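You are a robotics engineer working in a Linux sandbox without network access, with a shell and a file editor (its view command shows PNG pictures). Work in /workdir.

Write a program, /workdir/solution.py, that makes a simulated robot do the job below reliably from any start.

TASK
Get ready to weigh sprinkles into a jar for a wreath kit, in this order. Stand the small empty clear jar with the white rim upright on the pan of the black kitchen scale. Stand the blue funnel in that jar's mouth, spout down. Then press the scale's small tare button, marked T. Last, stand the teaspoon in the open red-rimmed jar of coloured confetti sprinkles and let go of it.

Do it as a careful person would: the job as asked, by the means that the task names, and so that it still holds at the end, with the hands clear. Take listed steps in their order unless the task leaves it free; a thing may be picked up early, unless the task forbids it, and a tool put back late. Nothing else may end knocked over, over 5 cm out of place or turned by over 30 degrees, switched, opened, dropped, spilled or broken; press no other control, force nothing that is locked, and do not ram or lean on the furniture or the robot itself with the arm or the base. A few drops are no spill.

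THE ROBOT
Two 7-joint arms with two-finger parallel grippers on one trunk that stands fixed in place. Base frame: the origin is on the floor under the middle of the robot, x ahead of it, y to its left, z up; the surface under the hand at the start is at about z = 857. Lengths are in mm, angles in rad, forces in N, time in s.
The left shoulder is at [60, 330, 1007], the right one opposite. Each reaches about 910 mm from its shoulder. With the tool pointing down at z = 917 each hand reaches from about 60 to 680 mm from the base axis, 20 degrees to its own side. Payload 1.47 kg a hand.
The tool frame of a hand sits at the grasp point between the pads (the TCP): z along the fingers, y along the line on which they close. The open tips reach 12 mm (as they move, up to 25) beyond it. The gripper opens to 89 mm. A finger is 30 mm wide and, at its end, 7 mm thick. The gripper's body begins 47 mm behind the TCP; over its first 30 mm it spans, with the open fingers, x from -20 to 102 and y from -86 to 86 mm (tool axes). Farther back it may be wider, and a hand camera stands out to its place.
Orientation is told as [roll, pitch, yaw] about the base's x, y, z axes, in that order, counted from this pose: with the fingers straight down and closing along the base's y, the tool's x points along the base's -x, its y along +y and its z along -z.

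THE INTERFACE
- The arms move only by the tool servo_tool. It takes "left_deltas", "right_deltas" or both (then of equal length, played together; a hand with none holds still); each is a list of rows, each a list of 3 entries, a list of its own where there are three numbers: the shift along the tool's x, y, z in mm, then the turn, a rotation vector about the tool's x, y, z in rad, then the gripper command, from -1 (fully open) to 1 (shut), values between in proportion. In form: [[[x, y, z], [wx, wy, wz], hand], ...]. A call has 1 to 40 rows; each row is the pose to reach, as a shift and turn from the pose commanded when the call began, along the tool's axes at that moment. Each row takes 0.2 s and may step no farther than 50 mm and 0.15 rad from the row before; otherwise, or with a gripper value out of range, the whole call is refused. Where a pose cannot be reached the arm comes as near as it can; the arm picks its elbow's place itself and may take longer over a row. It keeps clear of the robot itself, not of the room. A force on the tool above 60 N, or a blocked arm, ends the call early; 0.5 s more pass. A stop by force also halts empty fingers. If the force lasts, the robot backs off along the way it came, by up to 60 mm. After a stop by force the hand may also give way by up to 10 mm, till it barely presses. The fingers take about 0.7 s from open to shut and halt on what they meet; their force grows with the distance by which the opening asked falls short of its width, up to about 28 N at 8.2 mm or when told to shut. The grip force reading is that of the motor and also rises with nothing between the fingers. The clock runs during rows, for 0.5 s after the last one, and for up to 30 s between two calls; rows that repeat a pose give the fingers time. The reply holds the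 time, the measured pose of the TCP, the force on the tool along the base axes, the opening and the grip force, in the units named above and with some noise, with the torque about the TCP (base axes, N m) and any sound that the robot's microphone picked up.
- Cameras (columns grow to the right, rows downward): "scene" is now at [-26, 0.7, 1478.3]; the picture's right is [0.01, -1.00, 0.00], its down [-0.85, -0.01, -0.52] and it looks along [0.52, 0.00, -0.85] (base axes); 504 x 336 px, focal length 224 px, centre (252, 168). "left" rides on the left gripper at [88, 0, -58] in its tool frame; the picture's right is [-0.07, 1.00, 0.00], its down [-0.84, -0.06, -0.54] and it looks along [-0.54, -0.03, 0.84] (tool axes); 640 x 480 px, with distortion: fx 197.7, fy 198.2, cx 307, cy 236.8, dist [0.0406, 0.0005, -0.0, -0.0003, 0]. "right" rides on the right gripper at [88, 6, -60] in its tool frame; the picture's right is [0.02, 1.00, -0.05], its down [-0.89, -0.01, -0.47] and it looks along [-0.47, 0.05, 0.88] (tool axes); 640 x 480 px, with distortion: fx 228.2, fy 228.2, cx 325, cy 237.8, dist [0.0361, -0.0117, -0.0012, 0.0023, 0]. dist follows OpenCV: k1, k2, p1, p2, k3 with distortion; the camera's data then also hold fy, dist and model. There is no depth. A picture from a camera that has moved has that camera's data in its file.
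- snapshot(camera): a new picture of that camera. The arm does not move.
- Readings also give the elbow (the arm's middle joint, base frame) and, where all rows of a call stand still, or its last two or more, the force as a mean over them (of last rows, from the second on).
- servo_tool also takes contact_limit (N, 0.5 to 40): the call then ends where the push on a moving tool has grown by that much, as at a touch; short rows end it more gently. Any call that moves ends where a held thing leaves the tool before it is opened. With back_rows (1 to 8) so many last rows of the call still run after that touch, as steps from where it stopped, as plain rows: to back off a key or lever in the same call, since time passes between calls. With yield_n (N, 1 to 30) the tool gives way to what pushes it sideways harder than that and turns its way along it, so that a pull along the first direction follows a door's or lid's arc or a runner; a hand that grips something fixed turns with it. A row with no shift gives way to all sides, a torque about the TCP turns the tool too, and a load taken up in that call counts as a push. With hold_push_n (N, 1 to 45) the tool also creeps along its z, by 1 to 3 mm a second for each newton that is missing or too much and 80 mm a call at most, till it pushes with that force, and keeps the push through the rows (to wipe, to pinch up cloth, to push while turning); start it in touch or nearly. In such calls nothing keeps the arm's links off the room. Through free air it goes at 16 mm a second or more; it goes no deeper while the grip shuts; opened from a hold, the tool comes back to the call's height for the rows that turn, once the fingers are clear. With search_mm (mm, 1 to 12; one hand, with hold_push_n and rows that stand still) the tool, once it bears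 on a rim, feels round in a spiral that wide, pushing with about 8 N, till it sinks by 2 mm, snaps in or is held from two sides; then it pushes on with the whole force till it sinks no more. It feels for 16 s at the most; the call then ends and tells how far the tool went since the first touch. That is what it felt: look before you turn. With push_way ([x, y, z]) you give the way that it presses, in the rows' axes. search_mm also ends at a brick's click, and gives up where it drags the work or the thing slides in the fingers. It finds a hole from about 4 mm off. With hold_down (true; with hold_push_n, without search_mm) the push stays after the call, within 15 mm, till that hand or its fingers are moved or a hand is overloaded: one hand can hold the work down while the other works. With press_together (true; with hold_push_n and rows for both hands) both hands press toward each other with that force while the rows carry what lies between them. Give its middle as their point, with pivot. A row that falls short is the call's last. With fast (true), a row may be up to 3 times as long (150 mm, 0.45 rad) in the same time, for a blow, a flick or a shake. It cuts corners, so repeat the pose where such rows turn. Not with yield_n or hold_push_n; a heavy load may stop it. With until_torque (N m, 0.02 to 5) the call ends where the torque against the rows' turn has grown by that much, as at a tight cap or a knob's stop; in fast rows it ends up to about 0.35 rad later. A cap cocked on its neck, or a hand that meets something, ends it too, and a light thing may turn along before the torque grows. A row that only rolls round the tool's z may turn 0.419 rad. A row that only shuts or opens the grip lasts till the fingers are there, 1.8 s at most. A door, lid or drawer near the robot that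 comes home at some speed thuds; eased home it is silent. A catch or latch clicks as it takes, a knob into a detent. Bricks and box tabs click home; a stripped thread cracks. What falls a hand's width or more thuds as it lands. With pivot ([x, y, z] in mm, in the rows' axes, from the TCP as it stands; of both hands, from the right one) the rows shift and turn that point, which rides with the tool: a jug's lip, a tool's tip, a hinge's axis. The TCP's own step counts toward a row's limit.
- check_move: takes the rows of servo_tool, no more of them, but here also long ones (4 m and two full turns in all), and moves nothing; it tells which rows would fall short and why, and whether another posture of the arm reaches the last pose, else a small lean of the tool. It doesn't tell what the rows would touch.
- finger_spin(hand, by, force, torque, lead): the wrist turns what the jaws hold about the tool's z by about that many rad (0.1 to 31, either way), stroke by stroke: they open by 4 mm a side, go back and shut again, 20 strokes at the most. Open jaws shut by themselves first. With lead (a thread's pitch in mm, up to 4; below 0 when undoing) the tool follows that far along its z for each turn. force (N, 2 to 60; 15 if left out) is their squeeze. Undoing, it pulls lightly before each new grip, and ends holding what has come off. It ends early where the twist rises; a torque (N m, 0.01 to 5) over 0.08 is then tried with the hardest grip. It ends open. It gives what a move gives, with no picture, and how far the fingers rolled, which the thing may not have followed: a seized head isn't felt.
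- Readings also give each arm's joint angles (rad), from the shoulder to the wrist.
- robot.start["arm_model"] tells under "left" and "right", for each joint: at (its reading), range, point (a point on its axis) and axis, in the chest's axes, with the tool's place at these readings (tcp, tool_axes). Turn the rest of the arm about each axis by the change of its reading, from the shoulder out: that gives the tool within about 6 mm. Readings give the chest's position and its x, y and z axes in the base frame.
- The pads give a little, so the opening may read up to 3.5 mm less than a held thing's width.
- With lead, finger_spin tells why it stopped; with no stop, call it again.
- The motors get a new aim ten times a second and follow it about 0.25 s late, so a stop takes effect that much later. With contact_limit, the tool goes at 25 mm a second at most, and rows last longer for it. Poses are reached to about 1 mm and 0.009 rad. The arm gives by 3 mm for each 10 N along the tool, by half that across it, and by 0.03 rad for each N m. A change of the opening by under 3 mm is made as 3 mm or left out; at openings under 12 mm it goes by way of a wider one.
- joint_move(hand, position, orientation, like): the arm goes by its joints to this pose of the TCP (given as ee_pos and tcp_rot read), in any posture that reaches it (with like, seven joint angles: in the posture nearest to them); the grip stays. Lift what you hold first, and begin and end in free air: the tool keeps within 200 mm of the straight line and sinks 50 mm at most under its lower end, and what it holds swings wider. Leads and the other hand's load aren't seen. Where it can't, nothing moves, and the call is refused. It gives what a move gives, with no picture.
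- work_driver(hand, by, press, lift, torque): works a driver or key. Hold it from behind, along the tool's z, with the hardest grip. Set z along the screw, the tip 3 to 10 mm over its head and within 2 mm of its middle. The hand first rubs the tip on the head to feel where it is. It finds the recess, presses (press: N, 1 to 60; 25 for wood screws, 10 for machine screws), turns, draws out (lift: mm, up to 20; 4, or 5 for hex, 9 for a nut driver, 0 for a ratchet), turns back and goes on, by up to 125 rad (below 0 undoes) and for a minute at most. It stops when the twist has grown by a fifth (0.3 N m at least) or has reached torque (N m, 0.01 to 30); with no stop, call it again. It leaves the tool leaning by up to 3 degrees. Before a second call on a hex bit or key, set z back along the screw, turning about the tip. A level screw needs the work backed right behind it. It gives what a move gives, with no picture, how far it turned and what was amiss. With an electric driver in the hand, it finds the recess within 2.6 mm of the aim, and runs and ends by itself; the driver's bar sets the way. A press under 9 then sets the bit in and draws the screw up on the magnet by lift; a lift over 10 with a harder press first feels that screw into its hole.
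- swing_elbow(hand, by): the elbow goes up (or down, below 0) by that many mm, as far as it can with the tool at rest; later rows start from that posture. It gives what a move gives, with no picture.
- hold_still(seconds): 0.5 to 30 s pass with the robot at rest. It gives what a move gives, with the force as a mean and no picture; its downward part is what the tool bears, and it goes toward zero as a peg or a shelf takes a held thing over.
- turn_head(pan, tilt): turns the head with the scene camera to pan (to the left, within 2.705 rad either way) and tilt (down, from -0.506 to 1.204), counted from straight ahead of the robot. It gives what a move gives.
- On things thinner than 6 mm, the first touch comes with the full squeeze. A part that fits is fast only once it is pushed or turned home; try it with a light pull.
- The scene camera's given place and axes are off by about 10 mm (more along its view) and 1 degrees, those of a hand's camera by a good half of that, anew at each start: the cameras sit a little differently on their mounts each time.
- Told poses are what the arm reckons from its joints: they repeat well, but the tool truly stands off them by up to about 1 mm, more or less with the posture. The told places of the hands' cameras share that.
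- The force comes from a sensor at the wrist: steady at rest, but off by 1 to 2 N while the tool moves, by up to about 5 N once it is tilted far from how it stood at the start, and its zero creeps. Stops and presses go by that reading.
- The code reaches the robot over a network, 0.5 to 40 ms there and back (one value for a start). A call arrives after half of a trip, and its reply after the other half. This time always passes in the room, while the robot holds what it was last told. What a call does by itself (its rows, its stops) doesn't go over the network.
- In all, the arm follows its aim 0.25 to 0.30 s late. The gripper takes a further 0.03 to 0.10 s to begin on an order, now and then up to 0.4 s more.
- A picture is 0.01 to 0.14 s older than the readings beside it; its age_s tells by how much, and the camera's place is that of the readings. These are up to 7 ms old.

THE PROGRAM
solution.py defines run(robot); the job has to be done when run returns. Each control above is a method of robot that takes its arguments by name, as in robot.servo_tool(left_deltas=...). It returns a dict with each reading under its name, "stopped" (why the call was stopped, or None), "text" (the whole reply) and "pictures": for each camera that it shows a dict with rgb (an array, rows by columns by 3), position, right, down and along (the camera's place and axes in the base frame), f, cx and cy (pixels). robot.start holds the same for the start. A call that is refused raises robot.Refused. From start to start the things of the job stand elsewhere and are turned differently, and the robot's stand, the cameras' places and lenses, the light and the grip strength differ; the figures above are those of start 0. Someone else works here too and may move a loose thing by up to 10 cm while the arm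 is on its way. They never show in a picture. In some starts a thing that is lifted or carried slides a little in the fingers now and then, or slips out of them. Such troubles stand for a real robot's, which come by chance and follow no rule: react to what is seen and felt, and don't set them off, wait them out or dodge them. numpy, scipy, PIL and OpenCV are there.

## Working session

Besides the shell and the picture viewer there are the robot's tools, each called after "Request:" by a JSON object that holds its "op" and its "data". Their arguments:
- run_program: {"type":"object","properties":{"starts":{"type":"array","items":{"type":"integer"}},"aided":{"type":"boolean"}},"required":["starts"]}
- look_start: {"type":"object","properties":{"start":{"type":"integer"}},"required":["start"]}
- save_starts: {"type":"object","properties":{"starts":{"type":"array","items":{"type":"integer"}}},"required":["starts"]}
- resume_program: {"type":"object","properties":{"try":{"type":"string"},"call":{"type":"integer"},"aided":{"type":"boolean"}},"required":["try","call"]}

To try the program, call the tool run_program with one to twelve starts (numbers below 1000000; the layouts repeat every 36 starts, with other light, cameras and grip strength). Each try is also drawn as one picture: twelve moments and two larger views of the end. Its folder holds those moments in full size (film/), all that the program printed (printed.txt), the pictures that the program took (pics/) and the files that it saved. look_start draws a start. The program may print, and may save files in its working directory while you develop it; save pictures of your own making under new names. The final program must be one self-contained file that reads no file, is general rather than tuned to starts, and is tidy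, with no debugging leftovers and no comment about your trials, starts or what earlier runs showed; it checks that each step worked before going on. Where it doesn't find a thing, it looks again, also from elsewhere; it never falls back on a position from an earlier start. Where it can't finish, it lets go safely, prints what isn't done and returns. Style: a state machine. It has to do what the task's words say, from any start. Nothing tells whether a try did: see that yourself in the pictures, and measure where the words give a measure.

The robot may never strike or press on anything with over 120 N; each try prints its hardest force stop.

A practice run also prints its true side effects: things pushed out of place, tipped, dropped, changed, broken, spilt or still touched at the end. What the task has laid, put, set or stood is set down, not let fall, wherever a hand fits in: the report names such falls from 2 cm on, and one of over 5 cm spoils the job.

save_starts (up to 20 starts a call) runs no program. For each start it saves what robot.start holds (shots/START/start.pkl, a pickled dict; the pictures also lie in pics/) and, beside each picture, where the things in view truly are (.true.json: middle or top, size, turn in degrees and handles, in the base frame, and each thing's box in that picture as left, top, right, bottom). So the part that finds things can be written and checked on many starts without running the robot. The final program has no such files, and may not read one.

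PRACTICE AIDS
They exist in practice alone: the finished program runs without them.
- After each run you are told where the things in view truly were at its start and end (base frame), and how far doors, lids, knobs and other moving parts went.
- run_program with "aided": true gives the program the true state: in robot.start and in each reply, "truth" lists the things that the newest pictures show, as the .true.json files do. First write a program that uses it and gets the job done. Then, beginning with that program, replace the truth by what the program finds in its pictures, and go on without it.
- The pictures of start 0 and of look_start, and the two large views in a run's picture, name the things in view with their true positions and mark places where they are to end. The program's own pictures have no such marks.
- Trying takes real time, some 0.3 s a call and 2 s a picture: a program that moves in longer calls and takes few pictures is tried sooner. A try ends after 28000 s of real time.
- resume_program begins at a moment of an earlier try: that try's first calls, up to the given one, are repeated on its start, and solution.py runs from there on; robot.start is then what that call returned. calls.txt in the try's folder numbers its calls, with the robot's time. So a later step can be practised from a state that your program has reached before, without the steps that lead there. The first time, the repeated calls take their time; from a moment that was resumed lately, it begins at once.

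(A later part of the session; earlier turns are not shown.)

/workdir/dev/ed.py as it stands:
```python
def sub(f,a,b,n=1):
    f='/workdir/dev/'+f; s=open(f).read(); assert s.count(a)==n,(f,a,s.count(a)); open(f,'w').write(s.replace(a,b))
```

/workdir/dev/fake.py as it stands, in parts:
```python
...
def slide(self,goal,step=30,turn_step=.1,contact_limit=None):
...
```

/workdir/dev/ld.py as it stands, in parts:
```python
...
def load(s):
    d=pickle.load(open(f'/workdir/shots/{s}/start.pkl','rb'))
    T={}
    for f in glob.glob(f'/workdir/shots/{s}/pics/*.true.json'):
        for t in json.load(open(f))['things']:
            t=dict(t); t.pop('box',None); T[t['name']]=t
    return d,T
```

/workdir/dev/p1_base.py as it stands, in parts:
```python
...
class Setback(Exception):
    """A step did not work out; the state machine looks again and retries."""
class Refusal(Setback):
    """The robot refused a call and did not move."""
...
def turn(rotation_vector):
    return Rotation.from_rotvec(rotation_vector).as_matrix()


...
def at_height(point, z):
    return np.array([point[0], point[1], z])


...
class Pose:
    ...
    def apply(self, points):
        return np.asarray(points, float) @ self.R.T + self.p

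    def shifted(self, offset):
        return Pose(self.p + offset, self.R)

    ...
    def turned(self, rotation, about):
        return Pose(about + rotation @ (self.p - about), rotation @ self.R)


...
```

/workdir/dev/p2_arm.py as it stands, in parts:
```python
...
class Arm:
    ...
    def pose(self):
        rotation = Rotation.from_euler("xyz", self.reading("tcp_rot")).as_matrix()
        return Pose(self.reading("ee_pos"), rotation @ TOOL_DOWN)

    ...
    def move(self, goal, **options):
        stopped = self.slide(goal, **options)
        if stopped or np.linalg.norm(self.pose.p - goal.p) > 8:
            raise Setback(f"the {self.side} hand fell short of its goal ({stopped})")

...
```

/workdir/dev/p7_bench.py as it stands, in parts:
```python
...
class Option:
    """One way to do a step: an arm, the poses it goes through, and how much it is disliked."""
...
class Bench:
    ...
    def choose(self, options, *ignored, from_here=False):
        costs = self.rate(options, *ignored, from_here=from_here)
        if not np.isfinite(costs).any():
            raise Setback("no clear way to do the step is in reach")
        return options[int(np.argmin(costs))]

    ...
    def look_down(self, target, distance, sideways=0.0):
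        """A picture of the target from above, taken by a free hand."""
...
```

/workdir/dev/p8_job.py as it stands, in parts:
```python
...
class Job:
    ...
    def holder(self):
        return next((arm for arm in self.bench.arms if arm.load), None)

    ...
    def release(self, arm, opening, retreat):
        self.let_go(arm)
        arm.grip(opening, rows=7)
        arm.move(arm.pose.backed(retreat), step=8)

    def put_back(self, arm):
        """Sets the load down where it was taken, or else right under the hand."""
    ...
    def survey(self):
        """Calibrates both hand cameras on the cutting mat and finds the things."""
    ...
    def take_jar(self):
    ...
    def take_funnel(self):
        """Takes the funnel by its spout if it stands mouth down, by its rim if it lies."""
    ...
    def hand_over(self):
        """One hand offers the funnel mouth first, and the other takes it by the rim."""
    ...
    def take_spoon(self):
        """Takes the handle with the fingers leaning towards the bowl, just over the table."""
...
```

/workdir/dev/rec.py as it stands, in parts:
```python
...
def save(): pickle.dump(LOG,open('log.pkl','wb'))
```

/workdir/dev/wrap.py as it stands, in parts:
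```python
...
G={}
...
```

```bash
cd /workdir; cat dev/p3_view.py dev/p4_calib.py dev/p5_find.py dev/p6_funnel.py
```

```text
# ---------------------------------------------------------------- pictures

@dataclass
class Sheet:
    """A square level sheet in the room, sampled like a picture: columns along x, rows along y."""
    centre: np.ndarray
    reach: float
    pitch: float

    @property
    def size(self):
        return 2 * int(self.reach / self.pitch) + 1

    def to_room(self, pixels):
        offset = (np.asarray(pixels, float) - self.size // 2) * self.pitch
        return self.centre + np.concatenate([offset, np.zeros_like(offset[..., :1])], -1)

    def to_pixels(self, points):
        return (np.asarray(points) - self.centre)[..., :2] / self.pitch + self.size // 2

    def points(self):
        return self.to_room(np.stack(np.meshgrid(*[np.arange(self.size)] * 2), -1))


class View:
    """A picture with its camera; for a hand camera also the tool's pose and opening."""

    def __init__(self, picture, mount_error=np.zeros(6), tool=None, opening=0.0, cast=1.0):
        self.rgb = np.clip(np.rint(picture["rgb"] / cast), 0, 255).astype(np.uint8)
        self.picture, self.tool, self.opening = picture, tool, opening
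        self.matrix = np.array([[picture["f"], 0, picture["cx"] - 0.5],
                                [0, picture.get("fy", picture["f"]), picture["cy"] - 0.5],
                                [0, 0, 1]], float)
        self.distortion = np.array(picture.get("dist", np.zeros(5)), float)
        self.told = Pose(np.array(picture["position"], float),
                         axes_from(np.array(picture["along"]), np.array(picture["right"])))
        self.camera = self.told @ Pose(mount_error[:3], turn(mount_error[3:]))

    def corrected(self, mount_error, cast):
        return View(self.picture, mount_error, self.tool, self.opening, cast)

    def project(self, points):
        """Pixels of points in the room; far outside the picture for what the lens can't see."""
        local = (np.asarray(points, float) - self.camera.p) @ self.camera.R
        depth = np.maximum(local[..., 2], 1e-3)
        x, y = local[..., 0] / depth, local[..., 1] / depth
        limit = np.maximum(1, np.hypot(x, y) / 2.2)
        x, y = x / limit, y / limit
        k1, k2, p1, p2, k3 = self.distortion
        r2 = x * x + y * y
        gain = 1 + r2 * (k1 + r2 * (k2 + r2 * k3))
        bent = np.stack([x * gain + 2 * p1 * x * y + p2 * (r2 + 2 * x * x),
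                         y * gain + 2 * p2 * x * y + p1 * (r2 + 2 * y * y)], -1)
        bent *= np.minimum(limit, 20)[..., None]
        return bent * self.matrix.diagonal()[:2] + self.matrix[:2, 2]

    def local_rays(self, pixels):
        flat = cv2.undistortPointsIter(np.asarray(pixels, float).reshape(-1, 1, 2), self.matrix,
                                       self.distortion, None, None,
                                       (cv2.TERM_CRITERIA_COUNT, 20, 0))[:, 0]
        return unit(np.column_stack([flat, np.ones(len(flat))]))

    def on_level(self, pixels, z):
        """Where the rays through the pixels meet the level z."""
        rays = self.local_rays(pixels) @ self.camera.R.T
        return self.camera.p + rays * ((z - self.camera.p[2]) / np.minimum(rays[:, 2:], -1e-6))

    def sample(self, image, points, border=0):
        """Values of an image of this view at points in the room (an array n by m by 3)."""
        pixels = self.project(points).astype(np.float32)
        return cv2.remap(image, pixels[..., 0], pixels[..., 1], cv2.INTER_LINEAR,
                         borderValue=border)

    def unhidden(self):
        """Mask of the pixels that the hand's own fingers and body don't cover."""
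        mask = np.full(self.rgb.shape[:2], 255, np.uint8)
        if self.tool is None:
            return mask
        half, tip = self.opening / 2, 27 - 12 * (self.opening / FULL_OPENING) ** 2
        boxes = [((-22, 22), (-95, 95), (-75, -45))]
        for side in (-1, 1):
            boxes += [((-18, 18), (side * (half - 2), side * (half + 13)), (-50, tip)),
                      ((-20, 20), (side * (half - 2), side * (half + 27)), (-60, tip - 40)),
                      ((-20, 20), (side * (half - 2), side * (half + 50)), (-65, tip - 54))]
        for box in boxes:
            corners = self.project(self.tool.apply(list(itertools.product(*box))))
            cv2.fillConvexPoly(mask, cv2.convexHull(corners.astype(np.int32)), 0)
        return mask

    def from_above(self, sheet):
        """The picture laid onto a sheet, and the mask of what of the sheet it shows."""
        layers = self.sample(np.dstack([self.rgb, self.unhidden()]), sheet.points())
        return np.ascontiguousarray(layers[..., :3]), layers[..., 3] == 255


def grey(rgb):
    return rgb.astype(np.float32).mean(-1)


def blur(image, sigma):
    return cv2.GaussianBlur(image, (0, 0), sigma)


def disc(radius):
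    return cv2.getStructuringElement(cv2.MORPH_ELLIPSE, (2 * int(round(radius)) + 1,) * 2)


def mat_from_above(view, level):
    """A sheet under the camera, the picture on it, and the mask of the pale cutting mat."""
    sheet = Sheet(at_height(view.camera.p, level), 380, 1.0)
    rgb, seen = view.from_above(sheet)
    pale = seen & (grey(rgb) > 0.6 * np.percentile(grey(rgb)[seen], 88))
    return sheet, rgb, pale, seen


def colour_cast(views, level):
    """The camera's tint, taken from the grey of the mat."""
    colours = [rgb[pale] for _, rgb, pale, _ in (mat_from_above(view, level) for view in views)]
    tint = np.median(np.concatenate(colours), axis=0)
    return tint / tint.mean()


def mat_features(view, level):
    """SIFT features of the mat seen from above: their places, camera rays and descriptors."""
    sheet, rgb, pale, seen = mat_from_above(view, level)
    mat = cv2.morphologyEx(pale.astype(np.uint8), cv2.MORPH_CLOSE, disc(16))
    mask = mat & cv2.erode(seen.astype(np.uint8), disc(6))
    sift = cv2.SIFT_create(nfeatures=2500, contrastThreshold=0.015)
    keys, descriptors = sift.detectAndCompute(grey(rgb).astype(np.uint8), mask)
    if len(keys) < 20:
        raise Setback("a picture shows too little of the mat")
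    places = sheet.to_room([key.pt for key in keys])
    return places, view.local_rays(view.project(places)), descriptors


def matched_rays(views, level):
    """For features that two views share: the views' numbers and the rays in each camera."""
    features = [mat_features(view, level) for view in views]
    pairs, rays = [], []
    for i, j in itertools.combinations(range(len(views)), 2):
        (places_i, rays_i, marks_i), (places_j, rays_j, marks_j) = features[i], features[j]
        near = spatial.distance.cdist(places_i, places_j) < 45
        for found in cv2.BFMatcher().knnMatch(marks_i, marks_j, 2, near.astype(np.uint8)):
            if len(found) == 2 and found[0].distance < min(0.65 * found[1].distance, 220):
                pairs.append((i, j))
                rays.append((rays_i[found[0].queryIdx], rays_j[found[0].trainIdx]))
    return np.array(pairs), np.array(rays)


def mat_gaps(views, level):
    """A function of mount error and level: how far apart two views put each shared feature."""
    pairs, rays = matched_rays(views, level)
    if len(pairs) < 60:
        raise Setback("the pictures of the mat share too few features")
    places = np.array([view.told.p for view in views])[pairs]
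    axes = np.array([view.told.R for view in views])[pairs]

    def gaps(mount_error, z):
        origins = places + axes @ mount_error[:3]
        ways = np.einsum("nkij,nkj->nki", axes, rays @ turn(mount_error[3:]).T)
        hits = origins + ways * (z - origins[..., 2:]) / ways[..., 2:]
        return (hits[:, 0] - hits[:, 1])[:, :2]

    return gaps


def calibrate(view_sets, level):
    """The error of each hand camera's mount and the mat's height, from their views of the mat."""
    cameras = [mat_gaps(views, level) for views in view_sets]
    expected = np.array([0, 0, 0, 0, 0, 0] * len(cameras) + [level])
    spread = np.array([5, 5, 5, 0.01, 0.01, 0.01] * len(cameras) + [20])

    def gaps(guess):
        return [camera(error, guess[-1]) for camera, error in zip(cameras, guess[:-1].reshape(-1, 6))]

    def misfit(guess):
        return np.concatenate([np.concatenate(gaps(guess)).ravel(), (guess - expected) / spread])

    guess = expected
    for tolerance in (6.0, 2.0, 0.8):
        guess = optimize.least_squares(misfit, guess, x_scale=spread, loss="cauchy",
                                       f_scale=tolerance).x
    if any((np.linalg.norm(gap, axis=1) < 1.5).sum() < 40 for gap in gaps(guess)):
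        raise Setback("the pictures of the mat do not agree")
    return guess[:-1].reshape(-1, 6), float(guess[-1])


# ---------------------------------------------------------------- finding flat patterns

@dataclass
class Pattern:
    """Probes in a thing's own axes: at each, a feature is stronger than at two points beside it."""
    probes: np.ndarray
    feature: object
    contrast: float
    pitch: float
    turns: int = 1

    def image(self, view, distance, sharpness):
        """The feature, smoothed to suit the distance, and NaN where the hand is in the way."""
        per_mm = view.matrix[0, 0] / distance
        image = blur(self.feature(view.rgb), max(0.4, sharpness * per_mm))
        return np.where(view.unhidden() > 0, image, np.nan).astype(np.float32)

    def search(self, view, centre, reach):
        """Score (up to 1) and pose of the best match lying level within reach of the centre."""
        height = float(np.median(self.probes[..., 2]))
        margin = int(np.abs(self.probes[..., :2]).max() * 1.42 / self.pitch) + 2
        inner = Sheet(centre, reach, self.pitch)
        outer = Sheet(centre + height * UP, (inner.size // 2 + margin + 0.5) * self.pitch,
                      self.pitch)
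        image = self.image(view, view.camera.p[2] - outer.centre[2], 0.45 * self.pitch)
        flat = view.sample(image, outer.points(), np.nan) / self.contrast
        best = (-np.inf, None)
        for yaw in np.linspace(0, 2 * np.pi, self.turns, endpoint=False):
            rotation = turn(yaw * UP)
            corners = np.rint((self.probes @ rotation.T)[..., :2] / self.pitch).astype(int)
            total = np.zeros((inner.size, inner.size), np.float32)
            for probe in corners + margin:
                on, one, other = (flat[y:y + inner.size, x:x + inner.size] for x, y in probe)
                total += cv2.patchNaNs(np.clip(on - np.maximum(one, other), -0.5, 1), 0)
            _, top, _, pixel = cv2.minMaxLoc(total)
            if top > best[0]:
                best = (top, Pose(inner.to_room(pixel), rotation))
        return best[0] / len(self.probes), best[1]

    def values(self, view, image, pose):
        return view.sample(image, pose.apply(self.probes), np.nan).T / self.contrast

    def score(self, view, image, pose):
        on, one, other = self.values(view, image, pose)
        return float(np.nansum(np.clip(on - np.maximum(one, other), -0.5, 1))) / len(on)

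    def refine(self, view, pose):
        """Score and pose of the best match close to a pose, on the same level."""
        image = self.image(view, np.linalg.norm(view.camera.p - pose.p), 0.5)

        def moved(change):
            return Pose(pose.p + [change[0], change[1], 0], turn(change[2] / 60 * UP) @ pose.R)

        def misfit(change):
            on, one, other = self.values(view, image, moved(change))
            return -np.nansum(np.arcsinh(on - one) + np.arcsinh(on - other))

        simplex = np.vstack([np.zeros(3), 1.5 * np.eye(3)])
        change = optimize.minimize(misfit, np.zeros(3), method="Nelder-Mead",
                                   options={"initial_simplex": simplex, "xatol": 0.05}).x
        return self.score(view, image, moved(change)), moved(change)


def brightness(rgb):
    return np.log(grey(rgb) + 8)


def whiteness(rgb):
    return np.log(rgb[..., 1:].astype(np.float32).mean(-1) + 8) - 2 * np.maximum(redness(rgb), 0.2)


def redness(rgb):
    colour = rgb.astype(np.float32) + 8
    return np.log(colour[..., 0] / np.maximum(colour[..., 1], colour[..., 2]))


def sheen(rgb):
    """Steel is lighter or warmer than the green table; red and blue things are left out."""
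    red, green, blue = np.moveaxis(rgb.astype(np.float32) + 8, -1, 0)
    gaudy = blur(((redness(rgb) > 0.35) | (blue > 1.5 * red)).astype(np.float32), 4) > 0.35
    return np.where(gaudy, np.nan, 0.6 * brightness(rgb) + 2.5 * np.log(red / green))


def circle(radius, z, count=32):
    angles = np.linspace(0, 2 * np.pi, count, endpoint=False)
    return np.column_stack([radius * np.cos(angles), radius * np.sin(angles), np.full(count, z)])


def rim_probes():
    return np.stack([circle(radius, RIM_HEIGHT) for radius in (22.5, 18.0, 27.0)], 1)


def edge_probes(centre, half_size, step, counts):
    """Probes along a rectangle that is brighter inside, or outside where step is below 0."""
    probes = []
    for axis, side in itertools.product((0, 1), (-1, 1)):
        normal, along = side * np.eye(3)[axis], np.eye(3)[1 - axis]
        for share in np.linspace(-0.75, 0.75, counts[axis]):
            edge = centre + half_size[axis] * normal + share * half_size[1 - axis] * along
            probes.append([edge - step * normal, edge + step * normal, edge + step * normal])
    return np.array(probes)


def line_probes(points, offsets):
    points, offsets = np.array(points, float), np.array(offsets, float)
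    return np.stack([points, points + offsets, points - offsets], 1)


def scale_probes():
    logo = [[x, 90, 0] for x in np.linspace(-18, 18, 6)]
    return np.concatenate([edge_probes(DISPLAY, DISPLAY_HALF, 4.5, (4, 8)),
                           edge_probes(np.zeros(3), SCALE_HALF + 4, -11, (5, 4)),
                           line_probes(logo, [0, 10, 0]),
                           line_probes([BUTTON] * 2, [[9, 0, 0], [0, 9, 0]])])


def spoon_probes():
    """Along the spoon's handle, round its bowl and at both of its ends."""
    def point(x, y):
        return [x, y, np.interp(x, *SPOON_PROFILE)]

    probes = []
    for x in np.linspace(-65, 17, 18):
        aside = np.interp(x, (-70, 20), (8.5, 6.5))
        probes.append([point(x, 0), point(x, aside), point(x, -aside)])
    for x, aside in zip(np.linspace(-62, 10, 12), itertools.cycle((11, 14, 17, 20))):
        probes.append([point(x, 0), point(x, aside), point(x, -aside)])
    for angle in np.linspace(-2.3, 2.3, 13):
        inside = point(47 + 19 * np.cos(angle), 10.5 * np.sin(angle))
        outside = point(47 + 28 * np.cos(angle), 19.5 * np.sin(angle))
        probes.append([inside, outside, outside])
    probes += [[point(-66, 0), point(-75, 0), point(-75, 0)]] * 3
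    return np.array(probes)


WHITE_RIM = Pattern(rim_probes(), whiteness, 0.08, 1.0)
RED_RIM = Pattern(rim_probes(), redness, 0.25, 1.5)
SCALE_TOP = Pattern(scale_probes(), brightness, 0.5, 3.0, 90)
SCALE_DISPLAY = Pattern(edge_probes(DISPLAY, DISPLAY_HALF, 1.4, (6, 12)), brightness, 0.5, 1.0)
SPOON = Pattern(spoon_probes(), sheen, 0.25, 2.0, 90)
HANDLE = Pattern(spoon_probes()[:12], sheen, 0.25, 2.0)


def spoon_over(foot, azimuth, tilt, tip):
    """A spoon, bowl down and tilted, with its tip at a place in a jar's turned axes."""
    facing = turn(azimuth * UP)
    axes = facing @ turn([0, 90 * DEG - tilt, 0])
    return Pose(foot + facing @ tip - axes @ SPOON_TIP, axes)


def handle_score(view, foot):
    image = HANDLE.image(view, view.camera.p[2] - foot[2] - 90, 0.7)
    return max(HANDLE.score(view, shade, spoon_over(foot, azimuth * DEG, tilt * DEG, [18, aside, 2]))
               for shade in (image, -image) for azimuth in range(0, 360, 4)
               for tilt in (28, 33, 38) for aside in (-5, 0, 5))


def handle_stands_out(view, foot):
    """Whether a spoon's handle leans out of the jar at that foot."""
    return handle_score(view, foot) > 0.55


def display_reads_zero(view, scale):
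    """Whether the display is down to a single digit; None if it is hidden or in a glare."""
    x, y = np.meshgrid(np.arange(-27, 27.1, 0.5), np.arange(-9, 9.1, 0.5))
    points = scale.apply(DISPLAY + np.dstack([x, y, 0 * x]))
    shade = view.sample(grey(view.rgb), points)
    ink = 1 - shade / np.percentile(shade, 80)
    frame = view.sample(grey(view.rgb), scale.apply(edge_probes(DISPLAY, DISPLAY_HALF, 4, (3, 9))))
    if (view.sample(view.unhidden(), points).min() < 255 or (ink > 0.3).mean() > 0.45
            or frame[:, 1].max() > 0.8 * np.median(shade)):
        return None
    columns = np.sort(ink, axis=0)[-6:].mean(0)
    written = x[0][columns > 0.55 * columns.max()]
    return bool(written.max() - written.min() < 34)


# ---------------------------------------------------------------- finding the funnel

FUNNEL_PARTS = [np.vstack([circle(FUNNEL_RADIUS, 0, 48), circle(FUNNEL_RADIUS, 4.5, 48),
                           circle(8.3, FUNNEL_NECK, 12)]),
                np.vstack([circle(8, FUNNEL_NECK, 12), circle(6, FUNNEL_LENGTH, 12)])]
FUNNEL_MIDDLE = np.array([0.0, 0.0, 45.0])
FUNNEL_TIP = np.array([0.0, 0.0, FUNNEL_LENGTH])


def blue_mask(view):
    colour = blur(view.rgb.astype(np.float32), 0.7) + 4
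    blue = (colour[..., 2] > 1.5 * colour[..., 0]) & (colour[..., 2] > 1.3 * colour[..., 1])
    return cv2.morphologyEx(blue.astype(np.uint8), cv2.MORPH_CLOSE, disc(1))


def funnel_silhouette(view, pose):
    mask = np.zeros(view.rgb.shape[:2], np.uint8)
    for part in FUNNEL_PARTS:
        pixels = np.rint(view.project(pose.apply(part))).astype(np.int32)
        cv2.fillConvexPoly(mask, cv2.convexHull(pixels), 1)
    return mask


class Outline:
    """A blue patch of a view, with the rays along its free edge."""

    def __init__(self, view, patch):
        self.view = view
        self.free = view.unhidden() > 0
        contours, _ = cv2.findContours(patch.astype(np.uint8), cv2.RETR_EXTERNAL,
                                       cv2.CHAIN_APPROX_NONE)
        self.patch = cv2.drawContours(np.zeros(patch.shape, np.uint8), contours, -1, 1, -1) > 0
        edge = np.concatenate([np.zeros((0, 1, 2), int), *contours])[:, 0]
        edge = edge[ndimage.binary_erosion(self.free)[edge[:, 1], edge[:, 0]]]
        self.rays = view.local_rays(edge[::len(edge) // 200 + 1]) if len(edge) > 40 else None

    @classmethod
    def around(cls, view, pose):
        """The blue that overlaps a funnel at that pose."""
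        labels, _ = ndimage.label(blue_mask(view))
        overlaps = np.bincount(labels[funnel_silhouette(view, pose) > 0], minlength=1)
        return cls(view, np.isin(labels, np.flatnonzero(overlaps[1:] > 25) + 1))

    def gaps(self, pose):
        """How far, in mm, each ray passes outside a funnel at that pose."""
        gaps = []
        for part in FUNNEL_PARTS:
            local = (self.view.camera.inverse() @ pose).apply(part)
            flat = local[:, :2] / np.maximum(local[:, 2:], 1)
            hull = local[cv2.convexHull(flat.astype(np.float32), returnPoints=False)[:, 0]]
            normals = unit(np.cross(np.roll(hull, -1, 0), hull))
            gaps.append((self.rays @ normals.T).max(1) * np.linalg.norm(local.mean(0)))
        return np.min(gaps, 0) + 0.3

    def overlap(self, pose):
        model = (funnel_silhouette(self.view, pose) > 0) & self.free
        patch = self.patch & self.free
        return (model & patch).sum() / max(1, (model | patch).sum())


def fit_funnel(outlines, guess, play=(8.0, 0.15)):
    """Agreement (up to 1) and pose of the funnel that fits the outlines best near a guess."""
    outlines = [outline for outline in outlines if outline.rays is not None]
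    if not outlines:
        return 0.0, guess
    middle = guess.apply(FUNNEL_MIDDLE)
    spread = np.concatenate([np.broadcast_to(play[0], 3), [play[1]] * 2])

    def moved(change):
        change = change * spread
        return guess.turned(turn(guess.R[:, :2] @ change[3:]), middle).shifted(change[:3])

    def gaps(change):
        return np.concatenate([outline.gaps(moved(change)) for outline in outlines])

    def misfit(change, tolerance):
        gap = gaps(change) / tolerance
        return np.concatenate([tolerance * np.sign(gap) * np.sqrt(np.log1p(gap ** 2)), 2 * change])

    change = np.zeros(5)
    for tolerance in (8.0, 2.5, 1.0):
        change = optimize.least_squares(misfit, change, args=(tolerance,), max_nfev=25,
                                        ftol=1e-4).x
    overlap = np.mean([outline.overlap(moved(change)) for outline in outlines])
    return float(overlap + np.mean(np.abs(gaps(change)) < 2.5)) / 2, moved(change)


def with_tab(outline, pose):
    """The pose turned about the funnel's axis so that its x points to the tab."""
    view = outline.view
    track = pose.apply(circle(FUNNEL_RADIUS + 12, 1, 72))[None]
    body = cv2.dilate(funnel_silhouette(view, pose), disc(2))
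    shown = view.sample((outline.free & (body == 0)).astype(np.uint8), track)[0]
    blue = view.sample(blue_mask(view), track)[0]
    evidence = np.where(shown, 2.0 * blue - 1, 0) + 0.05 * circle(1, 0, 72)[:, 0]
    best = np.argmax(ndimage.gaussian_filter1d(evidence, 1.0, mode="wrap"))
    return Pose(pose.p, pose.R @ turn(best * 5 * DEG * UP))


def find_funnel(view, table, allowed):
    """Agreement and pose of a funnel that stands or lies on the table at an allowed place."""
    labels, count = ndimage.label(blue_mask(view))
    areas = np.bincount(labels.ravel())
    for label in sorted(range(1, count + 1), key=lambda k: -areas[k])[:4]:
        outline = Outline(view, labels == label)
        pixel = np.argwhere(outline.patch).mean(0)[::-1]
        spot = at_height(view.on_level(pixel, table + 25)[0], table)
        if areas[label] < 400 or outline.rays is None or not allowed(spot):
            continue
        agreement, pose = fit_funnel([outline], Pose(spot, np.eye(3)), ((30, 30, 0.5), 0.002))
        if agreement < 0.85:
            spot = view.on_level(pixel, table + 45)[0]
            for azimuth in np.arange(0, 360, 45) * DEG:
                axis = np.cos(22 * DEG) * heading(azimuth) - np.sin(22 * DEG) * UP
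                lying = Pose(at_height(spot - 28 * axis, table + 55), axes_from(axis, -UP))
                other = fit_funnel([outline], lying, ((30, 30, 5), 0.4))
                if other[0] > agreement + 0.02:
                    agreement, pose = other
        if agreement > 0.7:
            return agreement, with_tab(outline, pose)
    return 0.0, None
```

```bash
cd /workdir; cat dev/wrap.py dev/env.py dev/tags.py dev/ed.py dev/devsol.py dev/x3.py; cat solution.py
```

```text
# development only: logs states, stops, looks and (if aided) the truth beside the beliefs
import rec, inspect, traceback
np.set_printoptions(precision=1,suppress=True,linewidth=250)
LOGF=open('log.txt','w')
def log(*a): print(*a,file=LOGF,flush=True)
NAMES={'jar':'empty kit jar','funnel':'funnel','spoon':'teaspoon','sprinkles':'confetti sprinkles jar','scale':'kitchen scale'}
CTR={'jar':[0,0,30],'sprinkles':[0,0,30],'funnel':[10,0,62.5],'spoon':[0,0,7.2],'scale':[0,0,-9]}
G={}
def now_truth(): return {t['name']:t for t in G['link'].readings.get('truth') or []}
def cmp(name,pose):
    t=now_truth().get(NAMES[name])
    return f"{name}@{pose.apply(CTR[name])}"+('' if not t else f" err{pose.apply(CTR[name])-t['centre']} tilt{t['tilt']}")
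rec.record(Arm); _look=Arm.look
def look(self):
    self.link.tag=G['state']; v=_look(self); s=''
    rec.LOG[-1].update(things={k:(p.p,p.R) for k,p in G['job'].bench.things.items()},table=G['job'].bench.table,load=self.load and (self.load.name,self.load.grasp.p,self.load.grasp.R))
    if self.load:
        t=now_truth().get(NAMES[self.load.name]); s=cmp(self.load.name,self.pose@self.load.grasp)+(f" inhand{self.pose.inverse().apply(t['centre'])}" if t else '')
    if G['state']!='survey': log(f"   look#{len(rec.LOG)-1} {self.side[0]} {self.pose.p} w{self.width} Fz{self.reading('force')[2]}",s)
    return v
Arm.look=look
_call=Link.call
def call(self,control,**a):
    G['link']=self; r=_call(self,control,**a); G['n']=G.get('n',0)+1
    extra=[l for l in r['text'].split('\n') if 'sound' in l or 'heard' in l or 'microph' in l]
    if r['stopped'] or extra:
        side='left' if 'left_deltas' in a or a.get('hand')=='left' else 'right'
        log(f"   stop call{G['n']} t{r['clock']} {r[side+'_ee_pos']}",(r['stopped'] or '')[:75],*extra)
    return r
Link.call=call
_upd=Bench.update
def upd(self,name,*a,**k):
    m=_upd(self,name,*a,**k); log(f"     update moved {m:.1f} score {G.get('score',0):.2f}",cmp(name,self.things[name])); return m
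Bench.update=upd
_sight=Bench.sight
def sight(self,*a,**k):
    r=_sight(self,*a,**k); G['score']=r[0]; return r
Bench.sight=sight
_jp=Job.jar_on_pan
def jp(self,v):
    r=_jp(self,v); log(f"     jar_on_pan {r} sure {G['score']:.2f}",cmp('jar',self.bench.things['jar']) if 'jar' in self.bench.things else ''); return r
Job.jar_on_pan=jp
_hs=handle_score
def handle_score(*a):
    r=_hs(*a); log(f"     handle {r:.2f}"); return r
_dz=display_reads_zero
def display_reads_zero(*a):
    r=_dz(*a); log(f"     zero {r}"); return r
_sw=Arm.swing_to
def sw(self,*a):
    try: return _sw(self,*a)
    except Refusal as e: log('   REFUSED',self.side,self.posture,a[1],e); raise
Arm.swing_to=sw
_ff=fit_funnel
def fit_funnel(*a,**k):
    r=_ff(*a,**k)
    if inspect.stack()[1].function!='find_funnel': log(f"     fit {r[0]:.2f} tilt{angle_between(r[1].R[:,2],UP)/DEG:.1f} tip{r[1].apply(FUNNEL_TIP)}",cmp('funnel',r[1]))
    return r
_ch=Bench.choose
def choose(self,options,*a,**k):
    o=_ch(self,options,*a,**k)
    if len(options)>1: log(f"   plan {o.arm.side[0]} az{bearing(o.route[-1].R[:,2])/DEG:.0f} lean{angle_between(o.route[-1].R[:,2],-UP)/DEG:.0f} cam{bearing(o.route[-1].R[:,0])/DEG:.0f} pen{o.penalty:.1f} q{o.posture}")
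    return o
Bench.choose=choose
def _state(name):
    old=getattr(Job,name)
    def f(self):
        G['state']=name; G['job']=self; G['link']=self.bench.link; log(f"{name.upper()} t{self.bench.link.readings['clock']} call{G.get('n',0)}")
        try: r=old(self)
        except Setback as e: log('  SETBACK',e); raise
        if name=='survey': log('   table',round(self.bench.table,1),*[f"{k}{p.apply(CTR[k])}" for k,p in self.bench.things.items()])
        return r
    setattr(Job,name,f)
for _s in State:
    if hasattr(Job,_s.name.lower()): _state(_s.name.lower())
_run=run
def run(robot):
    try: _run(robot)
    finally:
        rec.save(); T={}
        for e in rec.LOG: T.update({t['name']:t for t in e['truth'] or []})
        log('END',*[f"{k}{T[n]['centre']} tilt{T[n]['tilt']}" for k,n in NAMES.items() if n in T])
import sys,time,pickle,glob,json; sys.path.insert(0,'/workdir/dev')
for _f in sorted(glob.glob('/workdir/dev/p[0-9]*.py')): exec(compile(open(_f).read(),_f,'exec'))
np.set_printoptions(precision=1,suppress=True,linewidth=170)
from ld import load
def getlog(run): return pickle.load(open(f'/workdir/runs/{run}/log.pkl','rb'))
def mkview(e,m=None,cast=None): return View(e['picture'],e['mount'] if m is None else m,Pose(e['p'],e['R']),e['width'],e.get('cast',1.0) if cast is None else cast)
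def truth(e): return {t['name']:t for t in e['truth'] or []}
def show(ims,out='/workdir/pics/a.png',cols=3,w=None):
    ims=[np.dstack([i]*3) if i.ndim==2 else i for i in ims]
    ims=[np.clip(i,0,255).astype(np.uint8) for i in ims]
    if w: ims=[cv2.resize(i,(w,int(i.shape[0]*w/i.shape[1])),interpolation=cv2.INTER_AREA if w<i.shape[1] else cv2.INTER_CUBIC) for i in ims]
    h=max(i.shape[0] for i in ims); w=max(i.shape[1] for i in ims)
    o=np.zeros((h*((len(ims)+cols-1)//cols),w*cols,3),np.uint8)
    for k,i in enumerate(ims): o[k//cols*h:k//cols*h+i.shape[0],k%cols*w:k%cols*w+i.shape[1]]=i
    cv2.imwrite(out,o[...,::-1])
exec(open('/workdir/dev/env.py').read())
log=getlog(sys.argv[1]); w=int(sys.argv[2]); ims=[]
for i,e in enumerate(log):
    if e['tag'] in sys.argv[3:] or str(i) in sys.argv[3:]:
        im=e['picture']['rgb'].copy(); cv2.putText(im,f"{i} {e['tag']}",(5,22),0,0.8,(255,255,0),2); ims.append(im)
show(ims,cols=1500//w,w=w)
def sub(f,a,b,n=1):
    f='/workdir/dev/'+f; s=open(f).read(); assert s.count(a)==n,(f,a,s.count(a)); open(f,'w').write(s.replace(a,b))
import sys,glob; sys.path.insert(0,'/workdir/dev')
for f in sorted(glob.glob('/workdir/dev/p[0-9]*.py'))+['/workdir/dev/wrap.py']: exec(compile(open(f).read(),f,'exec'))
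def run(robot):
  try:
    job=Job(robot); b=job.bench; job.survey()
    G['state']='x'
    button=b.things['scale'].apply(BUTTON); ax=leaning_tool(-27*DEG,18*DEG)@turn(-90*DEG*UP); press=Pose(button-lowest_edge(ax),ax)
    arm=b.begin([Option(b.right,[press.shifted(60*UP),press],0,0.0)]).arm
    arm.move(press.shifted(3*UP)); d=ax.T@-UP
    for k in range(12):
        arm.servo([(d*1.0,np.zeros(3),0)]*3); b.link.call('snapshot',camera='right')
        t=now_truth().get('kitchen scale tare button'); log(k,round(arm.pose.p[2]-press.p[2],1),arm.reading('force'),t and t['now'],[x for x in b.link.readings if 'hear' in x or 'sound' in x])
    arm.slide(press.shifted(60*UP))
    def views(tag,p):
        G['state']=tag
        for d,sw in ((290,0),(290,60*DEG),(340,-60*DEG)): b.look_down(at_height(p,b.table)+(0 if d<300 else np.array([-60,60,0])),d,sw)
    def lay(arm,goal):
        o=b.choose([Option(arm,[arm.pose,arm.pose.shifted(50*UP),g.shifted(50*UP),g]) for g in goal],from_here=True)
        for p in o.route[1:3]: arm.move(p,step=15)
        arm.slide(o.route[3].shifted(-15*UP),step=2,contact_limit=3); job.release(arm,arm.width+25,60)
    job.take_spoon(); arm=job.holder(); sp=b.things['spoon'].p
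    lay(arm,[arm.pose.shifted(at_height([505,40]-sp[:2],0))]); views('spoon_mat',[505,40])
    job.take_funnel(); job.hand_over(); arm=job.holder(); p=(arm.pose@arm.load.grasp).p; job.put_back(arm); views('funnel_lying',p)
    job.take_jar(); arm=job.holder(); j=b.things['jar'].apply([0,0,30])
    g=arm.pose.turned(turn(-90*DEG*arm.pose.R[:,1]),j); to=np.array([560,230,b.table+28])
    lay(arm,[g.shifted(to-j).turned(turn(a*DEG*UP),to) for a in range(-90,91,30)]); views('jar_lying',to)
  finally: rec.save()
import sys,glob; sys.path.insert(0,'/workdir/dev')
for f in sorted(glob.glob('/workdir/dev/p[0-9]*.py'))+['/workdir/dev/wrap.py','/workdir/dev/x3.py']: exec(compile(open(f).read().replace("(15, 24, 32, 40, 48, 56)","(60,)"),f,'exec'))
```

```bash
cd /workdir; cat runs/010_start12/log.txt | cut -c1-260; tail -20 runs/010_start12/printed.txt; cat dev/fake.py; cat dev/rec.py; cat dev/t9.py
```

```text
SURVEY t0.0 call0
   table 865.5 scale[ 612.7 -189.7  876.5] jar[702.  221.1 897.5] funnel[ 353.4 -357.9  928.3] sprinkles[355.7 313.4 895.5] spoon[347.5  13.9 872.7]
0 2.2 [-0.2  0.  -0.2] -0.0 []
1 1.1 [-0.1 -0.1 -0.1] -0.0 []
2 0.2 [-0.1 -0.1 -0.1] -0.0 []
3 -0.8 [ 0.  -0.1 -0.1] -0.0 []
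4 -1.6 [0.  0.  0.1] -0.0 []
5 -1.8 [-0.1 -0.3  1.9] -0.0 []
6 -2.0 [-0.9 -0.7  3.5] -0.0 []
7 -2.3 [-1.6 -1.1  5. ] -0.0 []
8 -2.6 [-2.2 -1.5  6.2] 0.2 []
9 -2.7 [-2.5 -1.6  6.6] 0.2 []
10 -3.0 [-3.2 -2.1  8. ] 0.4 []
11 -3.2 [-3.8 -2.6  9.2] 0.6 []
TAKE_SPOON t93.3 call81
   plan r az-52 lean38 cam-52 pen0.1 q[ 1.2  0.2  0.   1.8 -0.6  1.5  2.3]
   look#12 r [325.6  42.  975. ] w40.0 Fz0.0 
     update moved 1.6 score 1.22 spoon@[347.   14.1 872.7] err[-3.   1.1 -0.3] tilt0
   stop call89 t109.6 [324.8, 42.0, 894.4] stopped in row 17 (right hand): the force on the tool changed by as much as
   stop call94 t128.2 [482.5, 68.1, 894.8] stopped in row 28 (right hand): the force on the tool changed by as much as
   plan r az40 lean25 cam40 pen0.1 q[ 0.7 -0.1  0.   2.  -0.   0.8  0. ]
   look#13 r [ 481.8   20.8 1064.7] w88.7 Fz-0.3 
   plan r az100 lean10 cam100 pen0.0 q[ 0.7  0.3 -0.1  1.4  0.2  1.4 -1.1]
   look#14 r [ 501.5   62.3 1065.6] w88.7 Fz-0.2 
   plan r az-12 lean10 cam-12 pen0.1 q[ 0.9  0.4 -0.1  1.1 -0.1  1.5  1. ]
   look#15 r [ 483.7   91.4 1112.7] w88.7 Fz-0.2 
TAKE_FUNNEL t152.6 call112
   plan r az-100 lean42 cam-100 pen0.0 q[ 0.5 -0.3  0.1  2.2 -0.5  1.7  2.3]
   look#16 r [ 372.7 -302.9 1030.9] w88.7 Fz-0.2 
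     update moved 0.5 score 1.27 funnel@[ 363.2 -345.2  928.7] err[ 0.2 -0.2  0.7] tilt0
HAND_OVER t163.9 call118
   look#17 r [ 309.8 -387.3  967.1] w17.6 Fz-1.2 funnel@[ 322.1 -347.3  982.6] err[-0.9 -0.3 -0.4] tilt98 inhand[-36.9   1.5  26.2]
   look#18 l [ 399.8 -262.6 1068.5] w45.2 Fz0.8 
     fit 0.82 tilt97.8 tip[ 304.6 -406.   966. ] funnel@[ 323.7 -348.5  984.2] err[ 0.7 -1.5  1.2] tilt98
   stop call137 t202.3 [366.7, -311.0, 968.5] stopped in row 23 (left hand): the force on the tool changed by as much as 
   plan l az-65 lean25 cam-65 pen0.1 q[ 1.1  0.3 -0.   1.6  0.   0.9 -0. ]
   look#19 l [ 334.6 -263.1 1064.8] w88.7 Fz-0.2 
   plan r az68 lean10 cam68 pen0.2 q[ 0.2 -0.7 -0.   2.4  0.1  1.4 -1.1]
    self.go_to(self.parking[arm])
    ~~~~~~~~~~^^^^^^^^^^^^^^^^^^^
  File "/workdir/dev/p7_bench.py", line 154, in go_to
    self.swing_over(arm, *self.overhead(arm, goal, option.posture))
    ~~~~~~~~~~~~~~~^^^^^^^^^^^^^^^^^^^^^^^^^^^^^^^^^^^^^^^^^^^^^^^^
  File "/workdir/dev/p7_bench.py", line 134, in swing_over
    arm.swing_to(pose, posture)
    ~~~~~~~~~~~~^^^^^^^^^^^^^^^
  File "/workdir/dev/wrap.py", line 51, in sw
    try: return _sw(self,*a)
                ~~~^^^^^^^^^
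  File "/workdir/dev/p2_arm.py", line 155, in swing_to
    reply = self.link.call("joint_move", hand=self.side, position=goal.p.tolist(),
                           orientation=angles.tolist(), like=posture.tolist())
  File "/workdir/dev/wrap.py", line 24, in call
    G['link']=self; r=_call(self,control,**a); G['n']=G.get('n',0)+1
                      ~~~~~^^^^^^^^^^^^^^^^^^
  File "/workdir/dev/p2_arm.py", line 71, in call
    raise Setback(f"{control} was refused: {refusal}") from refusal
<run_path>.Setback: joint_move was refused: it found no way there; nothing moved
# kinematic stand-in for the robot with perfect perception: checks the planners over many layouts
import os
os.environ['OMP_NUM_THREADS']=os.environ['OPENBLAS_NUM_THREADS']='1'
exec(open('/workdir/dev/env.py').read())
import multiprocessing, io, contextlib
cv2.setNumThreads(1)
START=load(0)[0]
class Fake:
    class Refused(Exception): pass
    def __init__(s):
        s.start=dict(START); s.r=dict(START)
        chest=Pose(np.array(START["chest position"]), np.array(START["chest axes"]).T)
        s.ch={h:Chain(START['arm_model'][h],chest) for h in('left','right')}
    def put(s,h,q):
        p,R,_,_=s.ch[h].forward(q[None]); s.r[h+'_ee_pos']=p[0]; s.r[h+'_joint angles']=q
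        s.r[h+'_tcp_rot']=Rotation.from_matrix(R[0]@TOOL_DOWN).as_euler('xyz'); s.r['stopped']=None; s.r['text']='click'
    def hold_still(s,**k): return s.r
    def joint_move(s,hand,position,orientation,like):
        q,ok=s.ch[hand].solve([Pose(np.array(position),Rotation.from_euler('xyz',orientation).as_matrix()@TOOL_DOWN)],[like])
        if not ok[0]: raise s.Refused('unreachable')
        s.put(hand,q[0]); return s.r
W={}
def slide(self,goal,step=30,turn_step=.1,contact_limit=None):
    f=self.link.robot; a=self.pose; q=self.posture[None]
    touch=contact_limit and step<=2
    if touch: goal=goal.shifted(8*UP)
    for t in np.linspace(0,1,7)[1:]:
        q,ok=self.chain.solve([between(a,goal,t)],q,8)
        b=W['job'].bench; o=b.other(self); c,r=o.chain.spheres(o.posture[None],o.width)
        held=[x.load.name for x in b.arms if x.load]
        g=Room(b.table,b.posts(),c[0],r).clearance(*self.chain.spheres(q,self.width))[0]
        if g<W['gap'][0]: W['gap']=(round(g),W['state'])
    f.put(self.side,q[0]); self.link.readings.update(f.r)
    return 'touch' if touch else None
Arm.slide=slide
def grip(self,opening,rows=1):
    self.opening=opening; w=opening
    if opening==0 and rows==5: w={'take_jar':50,'take_funnel':12,'hand_over':7,'take_spoon':8}[W['state']]
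    self.link.robot.r[self.side+'_grip_width']=self.link.readings[self.side+'_grip_width']=w
Arm.grip=grip
Arm.look=lambda s:None
Bench.update=lambda s,n,v:0.0
Job.jar_on_pan=Job.funnel_in_jar=lambda s,v:True
Job.spoon_in_sprinkles=lambda s,v:'spoon' in s.done
Job.see_held_funnel=Job.see_held_spoon=Job.see_held_jar=lambda s,a:None
Outline.around=classmethod(lambda c,v,p:None)
def fit_funnel(o,g,*a): return 1.0,g
def with_tab(o,p): return p
def display_reads_zero(v,s): return True
def survey(self):
    self.bench.things=dict(W['things']); self.surveyed=True
    for a in self.bench.arms: self.bench.park(a)
    return self.next_step()
Job.survey=survey
_rate=Bench.rate
def rate(self,o,*a,**k):
    c=_rate(self,o,*a,**k); W['cost'][W['state']]=round(float(c.min()),1); return c
Bench.rate=rate
def layout(seed,lying=False):
    g=np.random.default_rng(seed); T=857.; U=g.uniform
    def P(x,y,z,yaw=None): return Pose(np.array([x,y,T+z]),turn((U(0,6.283) if yaw is None else yaw)*UP))
    while 1:
        t=dict(scale=P(U(515,655),U(-235,-50),20),jar=P(U(470,740),U(-40,380),2),funnel=P(U(215,420),U(-490,-90),0),spoon=P(U(225,410),U(-130,260),0),sprinkles=P(U(220,470),U(0,480),0))
        if lying:
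            ax=np.cos(22*DEG)*heading(U(0,6.283))-np.sin(22*DEG)*UP
            t['funnel']=Pose(at_height(t['funnel'].p,T+55),axes_from(ax,-UP)@turn(U(0.7,5.5)*UP))
        R=dict(scale=115,jar=35,funnel=70,spoon=60,sprinkles=35)
        if all(level_distance(t[a].p,t[b].p)>R[a]+R[b] for a,b in itertools.combinations(R,2)): return t
def trial(seed):
    W.update(things=layout(seed,'lying' in sys.argv),gap=(99,''),cost={},state='survey'); job=W['job']=Job(Fake()); state=State.SURVEY; t0=time.time()
    try:
        while state is not State.END:
            W['state']=state.name.lower(); state=getattr(job,W['state'])()
        res='ok'
    except Setback as e: res=f"FAIL {W['state']} {e}"
    if res!='ok' or W['gap'][0]<3 or max(W['cost'].values())>8 or 'all' in sys.argv:
        print(seed,res,W['gap'],{k:v for k,v in W['cost'].items() if v>5},' '.join(f"{k[:3]}{p.p[:2].astype(int)}{bearing(p.R[:,2 if k=='funnel' and 'lying' in sys.argv else 0])/DEG:.0f}" for k,p in W['things'].items()),'%.0fs'%(time.time()-t0),flush=True)
    return res=='ok'
if __name__=='__main__':
    with multiprocessing.Pool(os.cpu_count()) as pool: r=pool.map(trial,eval(sys.argv[1]),1)
    print(sum(r),'of',len(r))
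import pickle
LOG=[]
def record(Arm):
    old=Arm.look
    def look(self,*a,**k):
        v=old(self,*a,**k)
        r=self.link.readings
        LOG.append(dict(side=self.side,picture=r['pictures'][self.side],p=self.pose.p,R=self.pose.R,width=self.width,truth=r.get('truth'),mount=self.mount_error.copy(),cast=self.cast.copy(),clock=r['clock'],tag=getattr(self.link,'tag',None)))
        return v
    Arm.look=look
def save(): pickle.dump(LOG,open('log.pkl','wb'))
exec(open('/workdir/dev/env.py').read())
# spoon: best true / best false score on survey views
ims=[]
for run in sys.argv[1:]:
    log=getlog(run); last={e['side']:e for e in log}; table=log[-1]['table']; T={}
    for e in log[:12]: T.update(truth(e))
    out=[]
    for i,e in enumerate(log[:12]):
        v=mkview(e,last[e['side']]['mount'],last[e['side']]['cast'])
        b=Bench.__new__(Bench); b.table=table; b.things={}
        s,p=b.sight('spoon',v)
        ok=level_distance(p.p,T['teaspoon']['centre'])<10 and abs(wrap(bearing(p.R[:,0])-T['teaspoon']['yaw']*DEG))<0.2
        out.append(('+' if ok else '-')+'%.2f'%s)
        if (s>0.95 and not ok) or (ok and i in(4,10)):
            x,y=np.meshgrid(np.arange(-100,100,.8),np.arange(-40,40,.8)); im=v.sample(v.rgb,p.apply(np.dstack([x,y,0*x+5]))); im=(255*(im/255.)**.6).astype(np.uint8)
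            cv2.putText(im,out[-1],(2,14),0,.5,(255,255,0)); ims.append(im)
    print(run,*out)
show(ims,cols=6)
```

```bash
cd /workdir/dev; python -c "
from ed import sub
sub('p2_arm.py','raise Setback(f\"{control} was refused','raise Refusal(f\"{control} was refused')
"; python tags.py 010_start12 500 13 14 15 19; tail -12 ../runs/010_start12/calls.txt | cut -c1-250; nproc
```

```text
135 196.1 s servo_tool
136 197.2 s servo_tool
137 202.3 s servo_tool
138 204.4 s servo_tool
139 206.7 s servo_tool
140 208.4 s servo_tool
141 210.1 s joint_move
142 211.4 s servo_tool
143 212.5 s servo_tool
144 213.5 s hold_still
145 213.5 s snapshot
146 214.8 s servo_tool
2
```

View /workdir/pics/a.png

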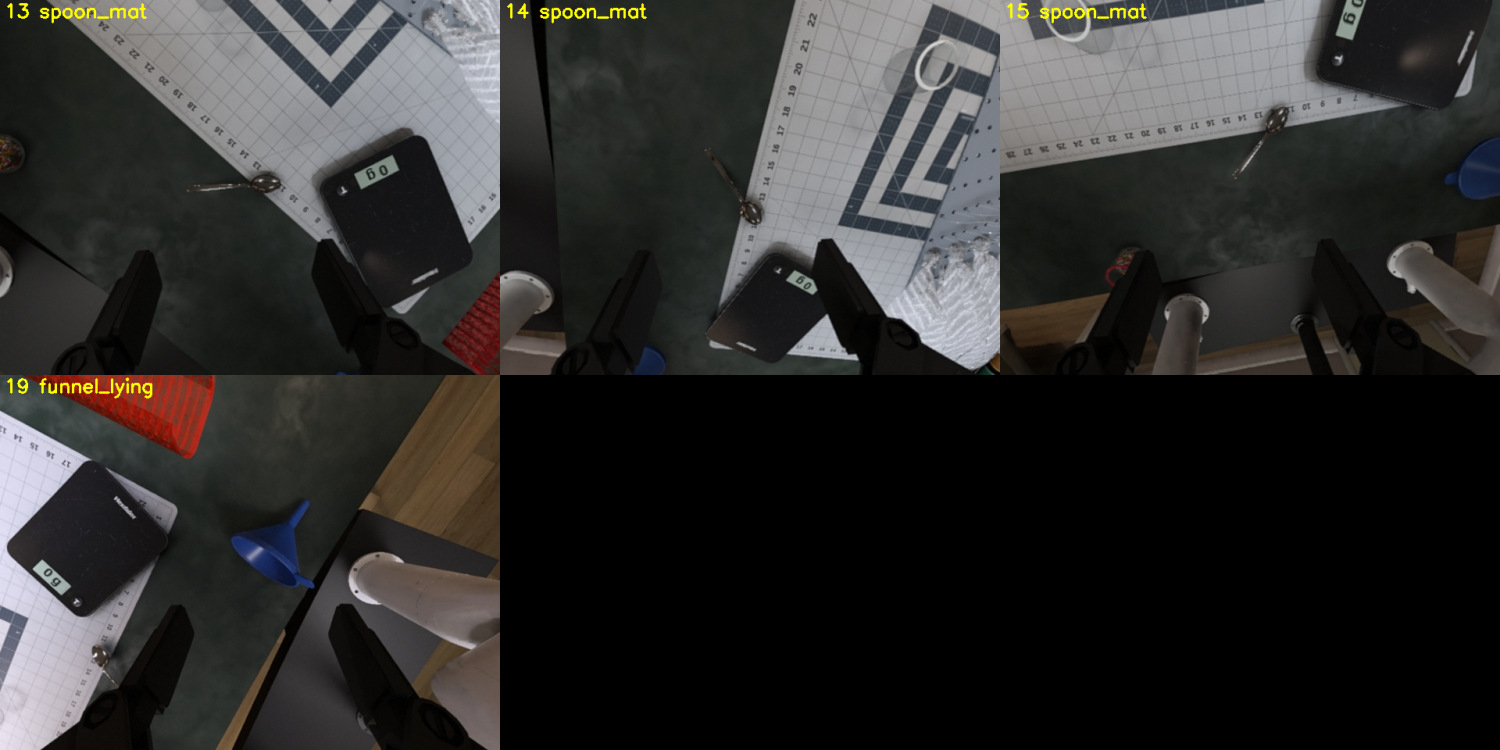

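```bash
cd /workdir/dev; cat > x3.py <<'EOF'
def run(robot):
  try:
    job=Job(robot); b=job.bench; job.survey()
    def views(tag,p):
        G['state']=tag
        for d,sw in ((290,0),(290,60*DEG),(340,-60*DEG)): b.look_down(at_height(p,b.table)+(0 if d<300 else np.array([-60,60,0])),d,sw)
    def lay(arm,goal):
        o=b.choose([Option(arm,[arm.pose,arm.pose.shifted(50*UP),g.shifted(50*UP),g]) for g in goal],from_here=True)
        for p in o.route[1:3]: arm.move(p,step=15)
        arm.slide(o.route[3].shifted(-15*UP),step=2,contact_limit=3); job.release(arm,arm.width+25,60)
    job.take_spoon(); arm=job.holder(); sp=b.things['spoon'].p
    lay(arm,[arm.pose.shifted(at_height([570,50]-sp[:2],0))]); views('spoon_mat',[570,50])
    job.take_funnel(); job.hand_over(); arm=job.holder(); p=(arm.pose@arm.load.grasp).p; job.put_back(arm); views('funnel_lying',p)
    job.take_jar(); arm=job.holder(); j=b.things['jar'].apply([0,0,30])
    g=arm.pose.turned(turn(-90*DEG*arm.pose.R[:,1]),j); to=np.array([580,230,b.table+28])
    lay(arm,[g.shifted(to-j).turned(turn(a*DEG*UP),to) for a in range(-90,91,30)]); views('jar_lying',to)
  finally: rec.save()
EOF
cat ../solution.py
```

```text
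import sys,glob; sys.path.insert(0,'/workdir/dev')
for f in sorted(glob.glob('/workdir/dev/p[0-9]*.py'))+['/workdir/dev/wrap.py','/workdir/dev/x3.py']: exec(compile(open(f).read().replace("(15, 24, 32, 40, 48, 56)","(60,)"),f,'exec'))
```

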